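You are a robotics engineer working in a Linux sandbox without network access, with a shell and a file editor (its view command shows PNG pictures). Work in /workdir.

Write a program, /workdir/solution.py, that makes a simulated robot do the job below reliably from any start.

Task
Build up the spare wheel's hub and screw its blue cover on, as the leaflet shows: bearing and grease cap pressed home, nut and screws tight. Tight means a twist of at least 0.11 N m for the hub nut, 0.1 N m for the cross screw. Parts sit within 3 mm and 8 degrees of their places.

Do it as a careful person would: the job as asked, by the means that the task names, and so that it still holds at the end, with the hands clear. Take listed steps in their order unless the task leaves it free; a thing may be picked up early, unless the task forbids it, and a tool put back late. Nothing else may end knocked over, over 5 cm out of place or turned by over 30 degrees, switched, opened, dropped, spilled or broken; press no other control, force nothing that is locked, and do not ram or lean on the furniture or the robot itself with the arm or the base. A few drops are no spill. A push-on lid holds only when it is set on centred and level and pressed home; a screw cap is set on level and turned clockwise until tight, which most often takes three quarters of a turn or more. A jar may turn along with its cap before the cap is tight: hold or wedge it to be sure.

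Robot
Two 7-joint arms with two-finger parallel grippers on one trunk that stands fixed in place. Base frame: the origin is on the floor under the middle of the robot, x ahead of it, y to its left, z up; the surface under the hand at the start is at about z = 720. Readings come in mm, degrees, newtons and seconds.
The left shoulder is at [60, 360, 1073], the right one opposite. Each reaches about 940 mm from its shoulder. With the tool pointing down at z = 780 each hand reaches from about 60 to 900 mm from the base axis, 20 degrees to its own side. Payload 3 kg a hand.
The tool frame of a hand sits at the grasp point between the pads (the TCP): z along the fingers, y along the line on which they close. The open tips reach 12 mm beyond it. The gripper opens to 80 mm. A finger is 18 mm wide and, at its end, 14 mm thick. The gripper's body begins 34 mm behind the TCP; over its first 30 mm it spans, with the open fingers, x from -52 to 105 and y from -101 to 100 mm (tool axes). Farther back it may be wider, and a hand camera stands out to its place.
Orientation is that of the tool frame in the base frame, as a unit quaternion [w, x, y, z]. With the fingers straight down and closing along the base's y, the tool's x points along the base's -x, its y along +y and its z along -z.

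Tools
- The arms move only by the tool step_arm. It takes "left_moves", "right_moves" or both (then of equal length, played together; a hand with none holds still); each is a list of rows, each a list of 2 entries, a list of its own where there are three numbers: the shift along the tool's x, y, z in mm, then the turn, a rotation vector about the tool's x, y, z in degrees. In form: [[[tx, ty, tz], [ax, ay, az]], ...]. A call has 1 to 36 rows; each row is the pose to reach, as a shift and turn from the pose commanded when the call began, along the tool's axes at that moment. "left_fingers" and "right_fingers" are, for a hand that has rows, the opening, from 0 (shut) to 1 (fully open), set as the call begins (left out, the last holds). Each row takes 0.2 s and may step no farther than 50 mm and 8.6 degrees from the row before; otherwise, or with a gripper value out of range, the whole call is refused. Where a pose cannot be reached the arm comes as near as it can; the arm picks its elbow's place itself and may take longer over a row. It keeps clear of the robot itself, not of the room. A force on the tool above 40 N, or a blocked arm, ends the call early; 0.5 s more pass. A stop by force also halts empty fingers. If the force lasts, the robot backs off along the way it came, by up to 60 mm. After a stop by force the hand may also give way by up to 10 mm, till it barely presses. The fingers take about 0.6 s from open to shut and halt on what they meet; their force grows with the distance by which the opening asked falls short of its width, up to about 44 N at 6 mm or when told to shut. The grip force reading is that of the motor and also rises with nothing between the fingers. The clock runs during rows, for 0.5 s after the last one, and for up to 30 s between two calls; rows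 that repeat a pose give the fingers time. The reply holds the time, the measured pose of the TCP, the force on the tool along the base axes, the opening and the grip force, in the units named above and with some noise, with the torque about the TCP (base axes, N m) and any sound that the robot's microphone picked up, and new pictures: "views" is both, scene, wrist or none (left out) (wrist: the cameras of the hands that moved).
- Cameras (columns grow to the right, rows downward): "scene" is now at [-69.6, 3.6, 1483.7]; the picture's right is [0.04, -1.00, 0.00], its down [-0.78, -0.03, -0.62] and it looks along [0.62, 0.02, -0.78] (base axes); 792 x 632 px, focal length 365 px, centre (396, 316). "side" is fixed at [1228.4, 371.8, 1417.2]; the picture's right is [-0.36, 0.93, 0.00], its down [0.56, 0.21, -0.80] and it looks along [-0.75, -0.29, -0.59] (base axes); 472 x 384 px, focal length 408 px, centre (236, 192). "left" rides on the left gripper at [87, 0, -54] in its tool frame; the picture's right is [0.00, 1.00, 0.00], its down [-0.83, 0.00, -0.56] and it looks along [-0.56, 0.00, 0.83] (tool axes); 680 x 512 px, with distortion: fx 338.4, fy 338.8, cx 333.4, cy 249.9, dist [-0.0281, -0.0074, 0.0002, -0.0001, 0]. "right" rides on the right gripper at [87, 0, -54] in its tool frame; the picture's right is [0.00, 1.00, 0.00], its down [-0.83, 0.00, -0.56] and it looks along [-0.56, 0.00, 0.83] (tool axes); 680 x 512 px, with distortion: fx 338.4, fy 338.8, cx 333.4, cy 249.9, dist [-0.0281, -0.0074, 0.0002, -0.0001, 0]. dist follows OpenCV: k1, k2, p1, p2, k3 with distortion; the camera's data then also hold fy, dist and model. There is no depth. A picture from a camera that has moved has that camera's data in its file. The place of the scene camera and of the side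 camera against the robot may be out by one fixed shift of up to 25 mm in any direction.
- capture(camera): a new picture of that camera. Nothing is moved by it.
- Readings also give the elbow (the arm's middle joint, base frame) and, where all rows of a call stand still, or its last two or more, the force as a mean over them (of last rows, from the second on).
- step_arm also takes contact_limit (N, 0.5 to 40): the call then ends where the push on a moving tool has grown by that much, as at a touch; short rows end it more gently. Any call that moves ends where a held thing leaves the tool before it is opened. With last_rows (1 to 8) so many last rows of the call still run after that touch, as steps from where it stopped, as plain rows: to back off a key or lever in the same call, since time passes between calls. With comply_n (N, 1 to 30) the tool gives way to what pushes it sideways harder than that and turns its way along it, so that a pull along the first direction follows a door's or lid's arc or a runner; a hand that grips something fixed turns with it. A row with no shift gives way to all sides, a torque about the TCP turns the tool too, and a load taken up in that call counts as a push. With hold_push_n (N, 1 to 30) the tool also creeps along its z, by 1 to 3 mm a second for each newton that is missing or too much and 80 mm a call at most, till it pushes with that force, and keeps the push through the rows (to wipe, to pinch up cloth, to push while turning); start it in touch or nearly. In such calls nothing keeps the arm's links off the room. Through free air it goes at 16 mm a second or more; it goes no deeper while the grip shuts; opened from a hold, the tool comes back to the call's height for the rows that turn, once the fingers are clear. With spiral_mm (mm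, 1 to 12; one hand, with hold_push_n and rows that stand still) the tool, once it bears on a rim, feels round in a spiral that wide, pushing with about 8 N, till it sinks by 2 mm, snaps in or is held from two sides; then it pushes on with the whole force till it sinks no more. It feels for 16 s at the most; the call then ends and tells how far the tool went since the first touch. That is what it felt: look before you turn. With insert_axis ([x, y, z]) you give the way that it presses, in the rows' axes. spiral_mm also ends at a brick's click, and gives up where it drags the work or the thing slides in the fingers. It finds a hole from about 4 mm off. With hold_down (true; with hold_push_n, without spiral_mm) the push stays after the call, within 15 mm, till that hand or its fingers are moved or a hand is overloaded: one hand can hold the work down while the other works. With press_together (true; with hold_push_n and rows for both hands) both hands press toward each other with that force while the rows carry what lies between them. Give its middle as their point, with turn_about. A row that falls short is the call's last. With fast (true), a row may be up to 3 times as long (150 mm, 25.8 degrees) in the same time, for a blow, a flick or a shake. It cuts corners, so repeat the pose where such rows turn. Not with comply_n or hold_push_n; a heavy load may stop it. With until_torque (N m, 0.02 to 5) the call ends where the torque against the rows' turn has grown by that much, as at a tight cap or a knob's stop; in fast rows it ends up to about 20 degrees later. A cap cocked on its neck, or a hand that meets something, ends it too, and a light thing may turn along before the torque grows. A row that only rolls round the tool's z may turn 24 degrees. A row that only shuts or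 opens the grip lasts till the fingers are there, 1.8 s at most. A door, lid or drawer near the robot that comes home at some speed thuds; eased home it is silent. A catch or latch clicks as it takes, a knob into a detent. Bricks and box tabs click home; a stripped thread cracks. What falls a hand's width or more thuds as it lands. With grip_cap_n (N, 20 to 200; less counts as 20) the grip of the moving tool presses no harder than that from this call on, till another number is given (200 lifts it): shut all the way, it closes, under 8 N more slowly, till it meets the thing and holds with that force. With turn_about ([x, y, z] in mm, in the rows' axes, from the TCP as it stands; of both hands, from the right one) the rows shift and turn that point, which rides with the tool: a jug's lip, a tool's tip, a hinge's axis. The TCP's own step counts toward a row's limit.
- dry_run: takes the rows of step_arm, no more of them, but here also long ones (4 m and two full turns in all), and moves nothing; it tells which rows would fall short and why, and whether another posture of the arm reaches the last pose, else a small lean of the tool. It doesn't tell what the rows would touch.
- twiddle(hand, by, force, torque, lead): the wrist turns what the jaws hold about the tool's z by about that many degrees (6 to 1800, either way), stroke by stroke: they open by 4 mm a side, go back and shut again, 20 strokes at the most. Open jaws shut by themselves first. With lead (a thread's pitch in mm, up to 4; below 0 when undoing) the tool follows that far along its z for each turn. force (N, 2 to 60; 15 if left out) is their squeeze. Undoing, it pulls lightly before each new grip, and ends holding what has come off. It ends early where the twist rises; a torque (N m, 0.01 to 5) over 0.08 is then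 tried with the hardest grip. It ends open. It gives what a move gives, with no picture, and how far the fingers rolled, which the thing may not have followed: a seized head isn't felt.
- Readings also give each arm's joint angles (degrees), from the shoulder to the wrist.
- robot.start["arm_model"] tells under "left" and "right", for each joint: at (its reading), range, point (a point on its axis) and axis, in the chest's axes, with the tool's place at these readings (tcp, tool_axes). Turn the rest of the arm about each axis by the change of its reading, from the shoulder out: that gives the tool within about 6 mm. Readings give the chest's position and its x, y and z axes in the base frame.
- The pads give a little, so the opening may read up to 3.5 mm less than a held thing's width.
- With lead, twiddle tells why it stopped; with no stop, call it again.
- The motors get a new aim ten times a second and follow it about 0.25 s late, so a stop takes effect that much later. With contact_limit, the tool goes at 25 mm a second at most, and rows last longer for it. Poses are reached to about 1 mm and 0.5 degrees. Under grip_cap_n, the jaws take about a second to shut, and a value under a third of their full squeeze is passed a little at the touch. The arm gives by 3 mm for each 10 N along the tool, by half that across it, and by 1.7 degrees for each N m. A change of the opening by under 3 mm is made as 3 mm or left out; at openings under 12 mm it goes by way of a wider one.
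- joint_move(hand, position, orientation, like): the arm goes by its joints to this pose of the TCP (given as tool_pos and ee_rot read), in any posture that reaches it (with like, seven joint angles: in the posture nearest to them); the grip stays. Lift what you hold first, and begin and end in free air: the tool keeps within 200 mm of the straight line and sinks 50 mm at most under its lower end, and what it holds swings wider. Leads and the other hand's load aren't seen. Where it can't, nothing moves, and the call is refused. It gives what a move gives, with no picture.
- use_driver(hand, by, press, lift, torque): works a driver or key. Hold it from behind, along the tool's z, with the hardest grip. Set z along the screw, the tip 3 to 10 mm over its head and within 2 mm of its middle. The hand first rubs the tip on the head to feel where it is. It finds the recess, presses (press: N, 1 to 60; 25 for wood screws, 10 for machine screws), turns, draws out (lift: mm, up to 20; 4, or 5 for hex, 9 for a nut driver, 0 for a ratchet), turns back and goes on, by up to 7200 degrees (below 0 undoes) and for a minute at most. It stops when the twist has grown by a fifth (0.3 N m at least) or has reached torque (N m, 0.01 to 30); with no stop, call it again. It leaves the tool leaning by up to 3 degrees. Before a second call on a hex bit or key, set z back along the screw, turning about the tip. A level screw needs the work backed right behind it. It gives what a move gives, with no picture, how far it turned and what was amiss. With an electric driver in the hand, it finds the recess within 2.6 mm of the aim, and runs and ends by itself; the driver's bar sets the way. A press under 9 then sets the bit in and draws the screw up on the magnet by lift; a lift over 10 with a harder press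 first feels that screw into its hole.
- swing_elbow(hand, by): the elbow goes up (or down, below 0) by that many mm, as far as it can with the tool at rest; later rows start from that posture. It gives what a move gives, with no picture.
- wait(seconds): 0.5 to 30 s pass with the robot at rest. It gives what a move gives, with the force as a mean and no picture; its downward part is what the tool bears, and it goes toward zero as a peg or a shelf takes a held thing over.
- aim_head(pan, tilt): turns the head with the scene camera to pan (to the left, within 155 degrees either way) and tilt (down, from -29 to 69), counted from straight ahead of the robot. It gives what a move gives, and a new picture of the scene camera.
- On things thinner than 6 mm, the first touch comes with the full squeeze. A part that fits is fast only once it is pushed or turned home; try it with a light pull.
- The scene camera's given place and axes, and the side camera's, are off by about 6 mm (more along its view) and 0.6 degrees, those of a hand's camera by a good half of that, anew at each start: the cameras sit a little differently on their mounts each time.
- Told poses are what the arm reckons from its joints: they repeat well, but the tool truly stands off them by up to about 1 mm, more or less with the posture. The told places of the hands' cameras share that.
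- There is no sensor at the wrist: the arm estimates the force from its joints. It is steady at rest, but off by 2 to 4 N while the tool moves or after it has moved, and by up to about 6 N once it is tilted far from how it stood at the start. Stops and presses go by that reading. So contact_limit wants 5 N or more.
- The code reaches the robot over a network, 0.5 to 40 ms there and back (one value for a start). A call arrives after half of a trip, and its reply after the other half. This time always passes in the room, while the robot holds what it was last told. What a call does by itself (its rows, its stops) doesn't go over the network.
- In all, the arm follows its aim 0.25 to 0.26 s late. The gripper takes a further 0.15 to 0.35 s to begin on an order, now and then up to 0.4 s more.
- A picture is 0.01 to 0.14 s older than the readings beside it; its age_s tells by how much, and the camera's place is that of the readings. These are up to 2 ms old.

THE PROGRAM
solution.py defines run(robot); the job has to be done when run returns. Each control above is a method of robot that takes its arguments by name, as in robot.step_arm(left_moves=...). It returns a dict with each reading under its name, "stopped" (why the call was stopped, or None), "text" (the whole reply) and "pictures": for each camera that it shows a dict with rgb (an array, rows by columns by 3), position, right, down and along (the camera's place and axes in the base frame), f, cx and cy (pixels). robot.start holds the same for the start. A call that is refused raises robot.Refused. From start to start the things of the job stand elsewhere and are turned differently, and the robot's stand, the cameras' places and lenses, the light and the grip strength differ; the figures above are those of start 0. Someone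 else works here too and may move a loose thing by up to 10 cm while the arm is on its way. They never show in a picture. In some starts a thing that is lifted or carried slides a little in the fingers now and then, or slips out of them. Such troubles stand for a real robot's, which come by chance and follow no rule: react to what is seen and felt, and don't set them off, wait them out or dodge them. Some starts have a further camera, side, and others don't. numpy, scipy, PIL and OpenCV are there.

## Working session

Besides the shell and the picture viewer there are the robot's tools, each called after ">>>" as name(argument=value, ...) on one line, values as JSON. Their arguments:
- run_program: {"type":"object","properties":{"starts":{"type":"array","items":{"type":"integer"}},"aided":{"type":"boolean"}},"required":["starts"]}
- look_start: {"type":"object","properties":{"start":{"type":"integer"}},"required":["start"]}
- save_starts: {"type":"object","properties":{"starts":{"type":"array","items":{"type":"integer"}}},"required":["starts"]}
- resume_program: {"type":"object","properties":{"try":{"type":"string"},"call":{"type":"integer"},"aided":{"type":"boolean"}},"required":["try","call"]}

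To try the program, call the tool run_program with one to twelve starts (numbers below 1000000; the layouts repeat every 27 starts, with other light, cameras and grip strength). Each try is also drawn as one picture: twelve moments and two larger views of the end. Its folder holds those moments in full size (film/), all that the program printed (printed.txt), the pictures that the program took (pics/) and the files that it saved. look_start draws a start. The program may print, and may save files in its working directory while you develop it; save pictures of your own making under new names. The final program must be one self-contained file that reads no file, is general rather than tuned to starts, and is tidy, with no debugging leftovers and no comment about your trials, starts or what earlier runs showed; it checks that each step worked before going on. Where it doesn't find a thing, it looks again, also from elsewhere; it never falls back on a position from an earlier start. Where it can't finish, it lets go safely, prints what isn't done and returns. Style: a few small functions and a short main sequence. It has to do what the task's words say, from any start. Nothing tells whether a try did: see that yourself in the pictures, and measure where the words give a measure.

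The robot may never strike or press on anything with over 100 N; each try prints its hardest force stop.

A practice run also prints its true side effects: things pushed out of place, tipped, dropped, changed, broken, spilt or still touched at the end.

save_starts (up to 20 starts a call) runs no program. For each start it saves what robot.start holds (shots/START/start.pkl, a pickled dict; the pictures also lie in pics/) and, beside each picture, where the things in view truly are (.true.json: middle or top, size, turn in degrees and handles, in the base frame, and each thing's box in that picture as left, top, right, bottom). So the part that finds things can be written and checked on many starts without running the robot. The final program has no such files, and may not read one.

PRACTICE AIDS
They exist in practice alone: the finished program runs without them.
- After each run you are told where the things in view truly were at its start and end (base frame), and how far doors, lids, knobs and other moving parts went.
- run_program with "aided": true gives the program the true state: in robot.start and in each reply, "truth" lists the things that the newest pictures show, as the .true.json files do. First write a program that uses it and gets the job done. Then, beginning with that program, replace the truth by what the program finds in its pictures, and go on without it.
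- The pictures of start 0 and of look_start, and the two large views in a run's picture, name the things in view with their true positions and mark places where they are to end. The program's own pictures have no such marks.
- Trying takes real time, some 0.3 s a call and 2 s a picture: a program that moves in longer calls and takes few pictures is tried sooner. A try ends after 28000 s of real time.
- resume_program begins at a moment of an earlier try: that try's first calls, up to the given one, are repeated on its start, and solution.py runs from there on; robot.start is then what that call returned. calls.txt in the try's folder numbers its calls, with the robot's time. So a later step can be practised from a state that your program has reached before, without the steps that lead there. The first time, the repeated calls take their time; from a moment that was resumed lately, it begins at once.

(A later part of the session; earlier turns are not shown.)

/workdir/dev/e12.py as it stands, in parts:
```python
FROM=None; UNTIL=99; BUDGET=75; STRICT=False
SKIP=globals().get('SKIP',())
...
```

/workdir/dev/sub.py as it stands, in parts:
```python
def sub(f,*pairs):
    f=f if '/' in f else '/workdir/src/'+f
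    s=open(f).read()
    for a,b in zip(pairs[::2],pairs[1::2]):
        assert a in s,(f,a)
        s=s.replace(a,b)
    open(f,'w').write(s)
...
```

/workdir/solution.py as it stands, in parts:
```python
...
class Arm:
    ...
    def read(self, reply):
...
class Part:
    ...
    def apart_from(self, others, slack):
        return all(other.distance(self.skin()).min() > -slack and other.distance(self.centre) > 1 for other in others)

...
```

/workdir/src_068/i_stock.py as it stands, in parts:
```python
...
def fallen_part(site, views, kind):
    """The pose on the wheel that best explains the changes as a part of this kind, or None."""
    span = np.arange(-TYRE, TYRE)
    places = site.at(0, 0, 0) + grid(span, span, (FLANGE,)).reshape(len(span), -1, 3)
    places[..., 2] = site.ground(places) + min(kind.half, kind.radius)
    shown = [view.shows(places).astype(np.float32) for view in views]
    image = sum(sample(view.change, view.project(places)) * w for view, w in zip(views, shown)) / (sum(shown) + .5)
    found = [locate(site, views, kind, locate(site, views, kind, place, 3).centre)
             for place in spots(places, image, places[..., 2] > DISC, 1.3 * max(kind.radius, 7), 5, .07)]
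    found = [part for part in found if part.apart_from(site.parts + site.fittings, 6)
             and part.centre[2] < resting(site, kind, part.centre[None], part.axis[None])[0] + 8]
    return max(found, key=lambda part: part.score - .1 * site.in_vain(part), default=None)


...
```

View /workdir/dev/o.png

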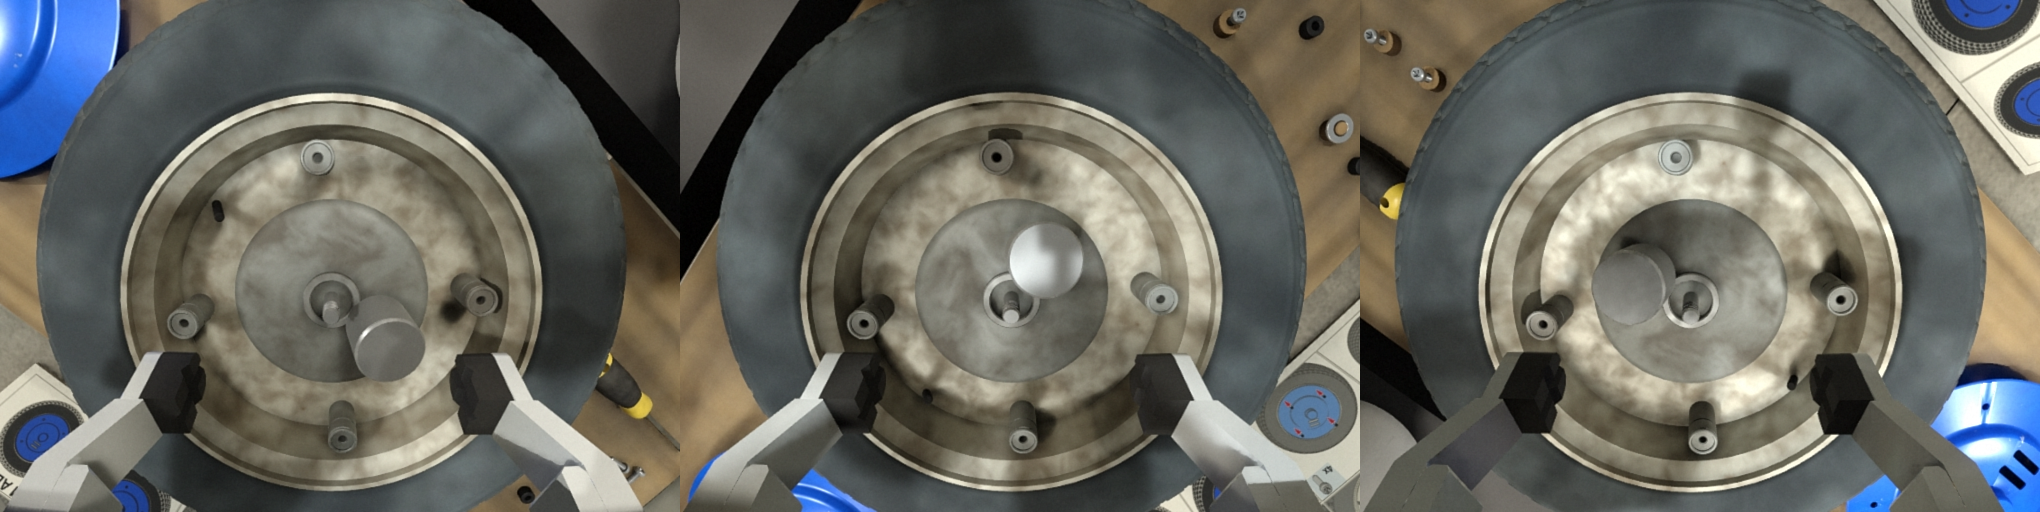

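```bash
cd /workdir; export OMP_NUM_THREADS=1 OPENBLAS_NUM_THREADS=1; python - <<'E'
exec(open('/workdir/dev/sub.py').read())
sub('i_stock.py',"part.apart_from(site.parts + site.fittings, 6)","part.apart_from(site.parts + site.fittings, max(6, .6 * kind.radius))")
E
python dev/q42.py 068 34; sed -i 's/BUDGET=75/BUDGET=1150/' dev/e12.py; dev/mk.sh dev/x3.py dev/inject.py dev/e12.py; python -c "import ast;ast.parse(open('solution.py').read())"; cat src/k_hub.py src/l_cover.py src/m_screws.py
```

```text
34 20 grease cap 1 0.73 e1.8 10/9 | None 0.5s
2456 solution.py


# ---------------------------------------------------------------- building up the hub

AXLE_TOP = DISC + 41
NUT_PITCH, NUT_FLATS = 1.5, 18.5
SEATS = {BEARING: DISC + 13, SPACER: DISC + 20, SEAL: DISC + 19, WASHER: DISC + 26.5, NUT: DISC + 42, CAP: DISC + 26}


def onto_axle(arm, kind, **options):
    pose = fetch(arm, kind, arm.site.at(0, 0, SEATS[kind]), **options)
    hover(arm, pose, AXLE_TOP + kind.half + 3 - SEATS[kind])
    top = arm.p
    if kind is CAP and arm.feel(top - 12 * Z) and arm.p[2] > top[2] - 7:
        cap = arm.held.carried(arm.p, arm.R)
        arm.held = Grasp(Part(CAP, cap.centre, -cap.axis), arm.p, arm.R, arm.held.width)
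        raise Retry('the grease cap is upside down')
    sink(arm, pose[0][2], 2.5 if kind is NUT else 6, 2)


def slide_on(arm, kind):
    onto_axle(arm, kind)
    let_go(arm)
    arm.site.unfitted[kind] -= 1


def press_on(arm, kind, opening):
    """Puts a part on the axle and presses it with both fingertips, harder and harder, till it snaps home."""
    if arm.site.unfitted[kind]:
        arm.snapped = False
        slide_on(arm, kind)
    top = arm.site.at(0, 0, SEATS[kind] + kind.half + TIP)
    arm.move(top + 6 * Z, opening=opening)
    arm.feel(top - 6 * Z, step=1)
    for force in (20, 30):
        if not arm.snapped:
            arm.hold(12, hold_push_n=force)
    if not arm.snapped:
        arm.move(arm.p - 18 * Z, step=2.5)
    arm.move(top + 40 * Z, step=15)
    if not arm.snapped:
        raise Retry(f'the {kind.name} did not snap home')


def wound_back(arm, p):
    """Hand yaws at a place that leave the wrist room for a long clockwise stroke."""
    yaws = np.arange(-180, 180, 15)
    wrists = [arm.postures(p, facing(yaw))[0][:1, 6] for yaw in yaws]
    return [yaw for yaw, wrist in zip(yaws, wrists) if len(wrist) and 65 < wrist[0] < 100]


def take_anew(arm, place, opening, squeeze):
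    """Lets go, winds the wrist back by whole sides of a hexagon and grips again at a place."""
    arm.release(opening)
    arm.spin(-60 * max((108 - arm.q[6]) // 60, 0))
    arm.move(place, facing(angle_about(Z, Y, arm.R[:, 1])))
    arm.grip(squeeze)


def screw_nut(arm):
    """Runs the nut down. It is tight when it stands still and its corners force the jaws apart."""
    site = arm.site
    onto_axle(arm, NUT, yaws=wound_back(arm, site.at(0, 0, AXLE_TOP + 10)))
    start, turned = site.at(0, 0, arm.p[2]), arm.spin(240, hold_push_n=3)
    while turned < 3300:
        take_anew(arm, start - min(turned, 1900) / 360 * NUT_PITCH * Z, 32, 20)
        if arm.opening < NUT_FLATS - 3:
            raise Retry('the hub nut has not stayed on the axle')
        turned += arm.spin(240 if turned < 1850 else 85)
        if turned > 1900 and arm.opening > NUT_FLATS + 1:
            arm.release(32)
            arm.move(start + 40 * Z)
            arm.lost, site.unfitted[NUT] = None, 0
            return
    raise GiveUp('the hub nut does not get tight')


def seat_bush(arm, post):
    site, seat = arm.site, arm.site.at(*post, DISC + 38)
    lower(arm, fetch(arm, BUSH, seat, leans=(-20, -10, 0, 10, 20)), 8, 6, step=1)
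    let_go(arm)
    views = chain([arm.look()], filter(None, (arm.look_at(seat, 150, [facing(yaw, -15)]) for yaw in (0, -70, -140))))
    if not any(seated(site, [view], BUSH, seat).score > .6 for view in views):
        arm.lost = Part(BUSH, seat)
        raise Retry('the bush has not stayed on its post')
    site.unfitted[BUSH] -= 1


# ---------------------------------------------------------------- the cover

COVER_RADIUS = 131.9
KNOB = 29.7                           # the top of its knob above its flange
SLOT_EDGES = ((35.5, 16.1), (44.3, 15.5), (55.6, 14.3), (64.3, 13.1))


def cover_axes(x):
    """x, single or in rows: the middle of the flange's top, its lean about x and y, and the way the slots point."""
    return Rot.from_rotvec(x[..., 3:5] @ [X, Y], degrees=True).as_matrix() @ turn(Z, x[..., 5])


def cover_rim(x, view=None):
    axis = cover_axes(x)[:, 2]
    return circle(x[:3] - 1.65 * axis, COVER_RADIUS, 90, axis)


def cover_marks(x, view=None):
    """The holes, slots and knob."""
    holes = [circle(np.r_[post, -1.2], 3.4, 12) for post in POSTS]
    slots = [segment(np.r_[far, -15, z], np.r_[far, 15, z], 8) for far, z in SLOT_EDGES]
    points, tangents = joined(holes + slots + [circle((KNOB - 1.2) * Z, 21.2, 24)])
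    return x[:3] + points @ cover_axes(x).T, tangents @ cover_axes(x).T


def rough_cover(views, centre):
    """The pose near a place that has blue within the rim and none beyond it, by a random search that narrows in."""
    poses = np.r_[centre, 0, 0, 0] + RANDOM.normal(0, (70, 70, 20, 12, 12, 0), (1000, 6))
    for width in (60, 40, 25, 16, 10, 7, 5, 3, 2):
        grows, scores = np.array([-1, -.6, -.2, .2, .6, 1]), 0
        rings = np.concatenate([circle(-1.65 * Z, COVER_RADIUS + width * grow, 24)[0] for grow in grows])
        points = poses[:, None, :3] + rings @ cover_axes(poses).swapaxes(1, 2)
        for view in views:
            blue = view.lookup('blue', lambda: ramp(view.log[..., 2] - view.log[..., 0], .1, .6), view.project(points))
            scores -= ((blue - .5) * view.shows(points)) @ np.sign(grows).repeat(24)
        best = poses[np.argsort(-scores)[:15]]
        poses = best.repeat(30, 0) + RANDOM.normal(0, (.3, .3, .2, .12, .12, 0), (450, 6)) * width
    return best[0]


def measure_cover(views, centre):
    """The cover's pose, and the share of its marks that the pictures bear out."""
    x = rough_cover(views, centre)
    x, _ = fit([view.blueness() for view in views], cover_rim, x, (9, 9, 9, 5, 5, 1), (8, 5, 3))
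    level = norm(x[3:5]) < 2
    x[3:5] *= not level
    x[5] = max(np.arange(-180, 180.), key=lambda yaw: sum(
        best_shift(view, cover_marks(np.r_[x[:5], yaw]), np.zeros((1, 3)), 1.5)[1] for view in views))
    return fit(views, cover_marks, x, (2, 2, 2, *[.001 if level else .1] * 2, 2), (4, 3, 2, 2))


def find_cover(arm):
    """Looks at the cover from three sides, near where it was last. Returns the middle of its flange and its axes."""
    site = arm.site
    for attempt in range(4):
        views, yaws = [], (0, 70, 140) if site.local(site.cover)[1] > -150 else (0, 60, -30)
        for distance, yaw, pitch in zip((290, 200, 200), yaws, (-30, -15, -10)):
            choices = [facing(yaw + 20 * attempt + change, tip) for tip in (pitch, 0) for change in (0, 25, -25)]
            view = arm.look_at(site.cover, distance + 30 * attempt, choices)
            if view and not views:
                x = rough_cover([view], site.cover)
                site.cover = np.r_[x[:2], np.clip(x[2], COVER_REST, FLANGE)]
            views += [view] if view else []
        if len(views) > 1:
            x, share = measure_cover(views, site.cover)
            if share > .38:
                return x[:3], cover_axes(x)
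    raise GiveUp('the cover was not found')


def carry_cover(arm, centre, axes):
    """Takes the cover by its knob and lowers it onto the bushes."""
    site, up, change = arm.site, axes[:, 2], arm.site.axes @ axes.T
    start, end = centre + (KNOB + 2) * up, site.at(0, 0, FLANGE + KNOB + 2)
    R = min((frame(facing(yaw)[:, 0], -up) for yaw in range(-60, 121, 15)), key=lambda R: arm.effort(start, R)
            + arm.effort(end, change @ R) + max(10 - room(site, start, R, 70, [])[0], 0))
    arm.go(start + 35 * up, R)
    arm.move(start + 16 * up, opening=70)
    arm.settle(start + 16 * up, R)
    if arm.feel(start, step=4, force=8) and norm(arm.p - start) > 2:
        raise Retry('a finger met the cover')
    arm.settle(start, R, .3)
    arm.grip()
    if not 40 < arm.opening < 49:
        raise Retry('the fingers missed the knob')
    end, R = end + change @ R[:, 0] * ((arm.p - start) @ R[:, 0]), change @ arm.R
    arm.held = Grasp(Part(COVER, centre, up), arm.p, arm.R, 50)
    height = end[2] + 5 if norm(end - start) < 10 else max(end[2] + 25, start[2] + 15)
    arm.move(np.r_[start[:2], height], frame(arm.R[:, 0], -Z), step=15)
    arm.move(np.r_[end[:2], height], R, step=25)
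    arm.move(end + 3 * Z, R, step=10)
    arm.settle(end + 3 * Z, R, .5, lever=100)
    arm.feel(arm.p - 10 * Z, step=1.5, force=8)
    let_go(arm)
    site.cover = site.at(0, 0, FLANGE)


def fit_cover(arm):
    """Puts the cover on, and shifts it till its holes stand over the posts."""
    site, other = arm.site, arm.other.site
    park(arm.other)
    for allowed in (1.4, 1.4, 1.6, 1.9, 2.2, 2.6):
        centre, axes = find_cover(arm)
        misses = np.array([centre + axes @ [*post, 0] - site.at(*post, FLANGE) for post in POSTS])
        if norm(misses[:, :2]).max() < allowed and misses[:, 2].max() < 3:
            site.fitted, other.fitted = ([Part(COVER, seen.at(0, 0, FLANGE))] for seen in (site, other))
            other.wheel_before = None
            return park(arm)
        carry_cover(arm, centre, axes)
    raise GiveUp('the cover does not line up with the posts')


def park(arm):
    arm.go(arm.site.at(-40, 345 if arm.side == 'left' else -480, 1080), facing())


# ---------------------------------------------------------------- the screws

def find_round(view, place, radius):
    """The middle of a hole or a screw's head, which are not blue, near a place on the cover, and how well it fits."""
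    def rim(x, view=None):
        return circle(x, radius, 24)
    place = place + best_shift(view.blueness(), rim(place), grid(*[np.arange(-7, 7, .5)] * 2, (0,)), 1)[0]
    return fit([view.blueness()], rim, place, (1, 1, .01), (2, 2))


def insert_screw(arm, post):
    """Puts a screw through the cover, and draws the hole over the post with it."""
    site = arm.site
    seat = site.at(*post, FLANGE - 1.5)
    p, R = fetch(arm, SCREW, seat)
    arm.go(p + 36 * Z, R)
    hole, share = find_round(arm.look(), seat, 3.4)
    off = (hole - seat) * [1, 1, 0] * (share > .35)
    ease_to(arm, p + .8 * off + 16 * Z, R)
    if norm(off) > 1.4 and arm.feel(arm.p - 7 * Z, step=1) and arm.p[2] < p[2] + 12:
        arm.settle(np.r_[p[:2], arm.p[2] + .5], R)
    sink(arm, p[2], 4, 1.5)
    let_go(arm)
    site.unfitted[SCREW] -= 1
    site.turned[post] = 0


def run_down(arm, post):
    """Turns a screw with the fingers till its head bears. They come down on it square to the dome."""
    site = arm.site
    if post not in site.turned:
        insert_screw(arm, post)
    place, outward = site.at(*post, FLANGE + TIP + 2.5), angle_about(Z, X, np.r_[post, 0])
    R = min((facing(outward), facing(outward + 180)), key=lambda R: arm.effort(place, R))
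    arm.go(place + 35 * Z, R)
    arm.move(place + 12 * Z, R, opening=21)
    arm.settle(place + 12 * Z, R)
    arm.feel(place, step=3, force=8)
    arm.grip()
    while 7 < arm.opening < 12:
        site.turned[post] += arm.spin(300)
        if site.turned[post] > 2000:
            arm.release(14)
            return arm.move(place + 40 * Z)
        take_anew(arm, place - min(site.turned[post] / 1000, 1) * Z, 14, 200)
    del site.turned[post]
    site.unfitted[SCREW] += 1
    arm.lost = Part(SCREW, place)
    raise Retry('the screw has not stayed in its hole')
```

```bash
cd /workdir; cat src/o_rake.py
```

```text
# ---------------------------------------------------------------- parts that the fingers cannot reach

LANE = WALL - 7.5                             # where the blade's tip runs in the gap between the board and the wall


def blade_points(tips, way):
    return tips[..., None, :] - np.r_[1.5:30:2, 30:100:5][:, None] * way[..., None, :]


def blade_clearance(site, parts, tips, way):
    """For rows of tip places and directions: how far the blade is from these parts and from all that is fixed."""
    blade = blade_points(tips, way)
    near = [site.distance(blade + site.give(blade)), site.floor_distance(blade)[..., 2:]]
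    near += [part.distance(blade) for part in parts]
    return np.min([distances.min(-1) for distances in near], axis=0) - 2.5


def way_out(site, tips, way):
    """Upward, or back along the blade from under the tyre's bulge."""
    return np.where(norm(site.local(tips)[..., :2])[..., None] < TYRE + 10, -way, Z)


def gap_stroke(site, x):
    """Tip places and tool axes that sweep the gap from behind x, and on past the board's end."""
    blade = blade_points(site.at(x, LANE, TABLE + 1.5), site.axes @ tilted(132, 90))
    back = next(back for back in range(0, 900, 3) if all(
        part.distance(blade - back * site.axes[:, 0]).min() > 6.5 for part in site.parts))
    stations = [(x - back, LANE, 90), (max(x - back, 150), LANE, 90), (BOARD_END + 10, LANE, 70),
                (BOARD_END + 18, LANE - 6, 65), (BOARD_END + 45, LANE - 12, 55)]
    return [(site.at(x, y, TABLE + 1.5), frame(Z, site.axes @ tilted(132, heading))) for x, y, heading in stations]


def openness(site, places, parts):
    """How much room a part has at these places; on the table the board counts as in its way."""
    near = [site.distance(places), box_distance(site.local(places), (-300, -500, 0), (BOARD_END, BOARD_SIDE, BOARD))]
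    near[1] = np.where(places[:, 2] > BOARD, 99, 1.3 * near[1])
    return -np.log(sum(np.exp(-distances / 15) for distances in near + [part.distance(places) + 15 for part in parts]))


def under_tyre(site, part):
    return norm(site.local(part.centre)[:2]) < TYRE + 7


def best_stroke(arm, gains, tips, R):
    """Of strokes with these gains, rows of tip places and tool axes, one that gains much and is easy; or None."""
    best = np.argsort(-gains)[:min(np.isfinite(gains).sum(), 150)]
    order = (i for i in best if in_reach(arm, tips[[0, -1], i], R[i]))
    costs = [(arm.effort(tips[0, i] - R[i] @ tip_of(arm), R[i]) / 8 - gains[i], i) for i in islice(order, 20)]
    return [(tip, R[min(costs)[1]]) for tip in tips[:, min(costs)[1]]] if costs else None


def poke_stroke(arm, part, tried, length):
    """Tip places and tool axes that push a part a little way toward open ground; None if it cannot be done."""
    site = arm.site
    others = [other for other in site.parts + site.fittings if other is not part]
    pitches = (30, -30, 42, -42) if under_tyre(site, part) else (0, -15, -28, -40)
    heading, yaw, pitch, aside = grid(np.arange(0, 360, 10), np.arange(-150, 61, 30), pitches, (0, -8, 8)).T
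    push, R = tilted(90 + 0 * heading, heading), facing(yaw, pitch)
    way = R @ unit(tip_of(arm))
    middle = part.centre + way * ((site.ground(part.centre) + 1.5 - part.centre[2]) / way[:, 2])[:, None]
    middle += np.cross(Z, push) * aside[:, None] * (2 if part.kind is CAP else 1)
    behind = np.array([part.depth(direction) for direction in push]) + 5.5 + np.abs(pitch) / 15
    first, last = middle - push * behind[:, None], middle + push * length
    clear = [blade_clearance(site, others + [part], first + up * way_out(site, first, way), way) for up in (0, 10, 25)]
    clear += [blade_clearance(site, others, tips, way) for tips in np.linspace(middle, last, 3)]
    passing = np.linspace(first, middle + push * min(length, 22), 9)
    clear.append(2 - np.min([part.distance(blade_points(tips, way)).min(1) for tips in passing], 0))
    gains = openness(site, part.centre + min(length + 10, 25) * push, others) - np.abs(yaw + 70) / 600
    gains += RANDOM.normal(0, .3 * tried, 36)[(heading // 10).astype(int)] - np.abs(aside) / 10 - np.abs(pitch) / 150
    return best_stroke(arm, np.where(np.min(clear, axis=0) > .8, gains, -np.inf), np.array([first, last]), R)


def rolling_stroke(arm, part):
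    """Tip places and tool axes that roll a screw out from under the tyre, on the arc that it takes by itself."""
    site, spoke = arm.site, unit(part.axis * [1, 1, 0])
    others = [other for other in site.parts + site.fittings if other is not part]
    sense, along, yaw, pitch = grid((1, -1), (3, 0, -3), np.arange(-150, 61, 30), (20, -20, 30, -30, 42, -42)).T
    arcs = turn(Z, np.arange(-25, 140, 22)[:, None] * sense) @ spoke * (22 + along)[:, None]
    tips, R = part.centre * [1, 1, 0] - 22 * spoke + (BOARD + 1.2) * Z + arcs, facing(yaw, pitch)
    clear = np.min([blade_clearance(site, others, row, R @ unit(tip_of(arm))) for row in tips], axis=0)
    gains = openness(site, tips[4] + 4 * Z, others) - np.abs(pitch) / 50 + along / 10
    return best_stroke(arm, np.where(clear > .5, gains, -np.inf), tips, R)


def hook_stroke(arm, part):
    """Tip places and tool axes that pull a ring by its bore from the edge of the gap onto the board."""
    first = part.centre * [1, 1, 0] + (BOARD + 1.5) * Z
    tips = first, first - 40 * arm.site.axes[:, 1]
    for lean, heading in product((165, 155), (-90, -120, -60, 180, 0)):
        R = frame(tilted(90, heading), tilted(lean, 90))
        if in_reach(arm, tips, R):
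            return [(tip, R) for tip in tips]


def in_reach(arm, tips, R):
    hands = [tip - R @ tip_of(arm) for tip in (*tips, tips[0] + 45 * Z)]
    return all(min(room(arm.site, p, R, arm.opening, [])) > 8 and np.isfinite(arm.effort(p, R)) for p in hands)


def freeing_stroke(arm, part):
    """A stroke that suits how a part lies, and another one if that has left it there; None if there is none."""
    site = arm.site
    (x, y, _), tried = site.local(part.centre), sum(norm(part.centre - place) < 5 for place in site.raked)
    length = 50 if under_tyre(site, part) else 22
    plans = [lambda: poke_stroke(arm, part, tried, length) or poke_stroke(arm, part, tried, 2)]
    if x < BOARD_END + 12 and y > BOARD_SIDE - 4:
        plans.insert(int(x > BOARD_END - 6), lambda: gap_stroke(site, x))
        if part.kind.bore > 5 and part.centre[2] > BOARD - 4:
            plans.insert(0, lambda: hook_stroke(arm, part))
    if part.kind is SCREW and under_tyre(site, part):
        plans.insert(0, lambda: rolling_stroke(arm, part))
    stations = next(filter(None, (plan() for plan in np.roll(plans, -tried))), None)
    site.raked += [part.centre] if stations else []
    return stations


def stroke(arm, stations):
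    """Sets the blade in at the first station and moves it through the others, till something resists."""
    (p, R), *rest = [(tip - R @ tip_of(arm), R) for tip, R in stations]
    out = way_out(arm.site, stations[0][0], R @ unit(tip_of(arm)))
    arm.go(p + 45 * out, R)
    arm.move(p + 15 * out, R, step=15)
    arm.settle(p + 15 * out, R, .5, lever=180)
    free = not arm.feel(p, force=7)
    for p, R in rest:
        for goal in np.linspace(arm.p, p, int(norm(p - arm.p) / 90) + 2)[1:]:
            free = free and arm.move(goal, R, step=5, contact_limit=8)
            arm.tuck_elbow()
    end = arm.p + arm.R @ tip_of(arm)
    arm.move(arm.p - 3 * unit(stations[1][0] - stations[0][0]) + 45 * out, step=15)
    return end


def rake(arm, stations):
    """Makes a stroke and looks for the parts that it has moved."""
    site = arm.site
    take_driver(arm)
    end = stroke(arm, stations)
    if not see_tip(arm, arm.look(), 4):
        measure_tip(arm)
    tips = np.concatenate([np.linspace(a, b, 60) for (a, _), (b, _) in zip(stations, stations[1:])])
    site.parts = [part for part in site.parts if part.distance(tips).min() > 14]
    if site.ground(end) <= BOARD:
        look_for(arm, {**site.missing(), DRIVER: 0}, end)


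def rake_out(arm, kind):
    """Pushes the parts that no grasp reaches into the open with the screwdriver's blade. Those that it cannot get at
    are struck off the list, to be looked for anew."""
    site, swept, fallen = arm.site, False, []
    kinds = [kind] if site.unfitted[CAP] else [BUSH, SCREW]
    take_driver(arm)
    for _ in range(20):
        stuck = sorted((part for part in stuck_parts(arm) if part.kind in kinds), key=lambda part: -part.centre[0])
        stations = next(filter(None, (freeing_stroke(arm, part) for part in stuck)), None)
        fallen += [part for part in stuck if site.ground(part.centre) > BOARD and part not in fallen]
        if not (stations or swept or fallen) and any(site.missing()[kind] for kind in kinds):
            stations, swept = gap_stroke(site, -115), True
        if not stations:
            site.parts = [part for part in site.parts if not (part in stuck and part.kind is kind)]
            site.raked += [part.centre for part in stuck]
            break
        rake(arm, stations)
    lay_driver_back(arm)
    for part in fallen:
        if part not in site.parts:
            search_wheel(arm, part.kind)
```

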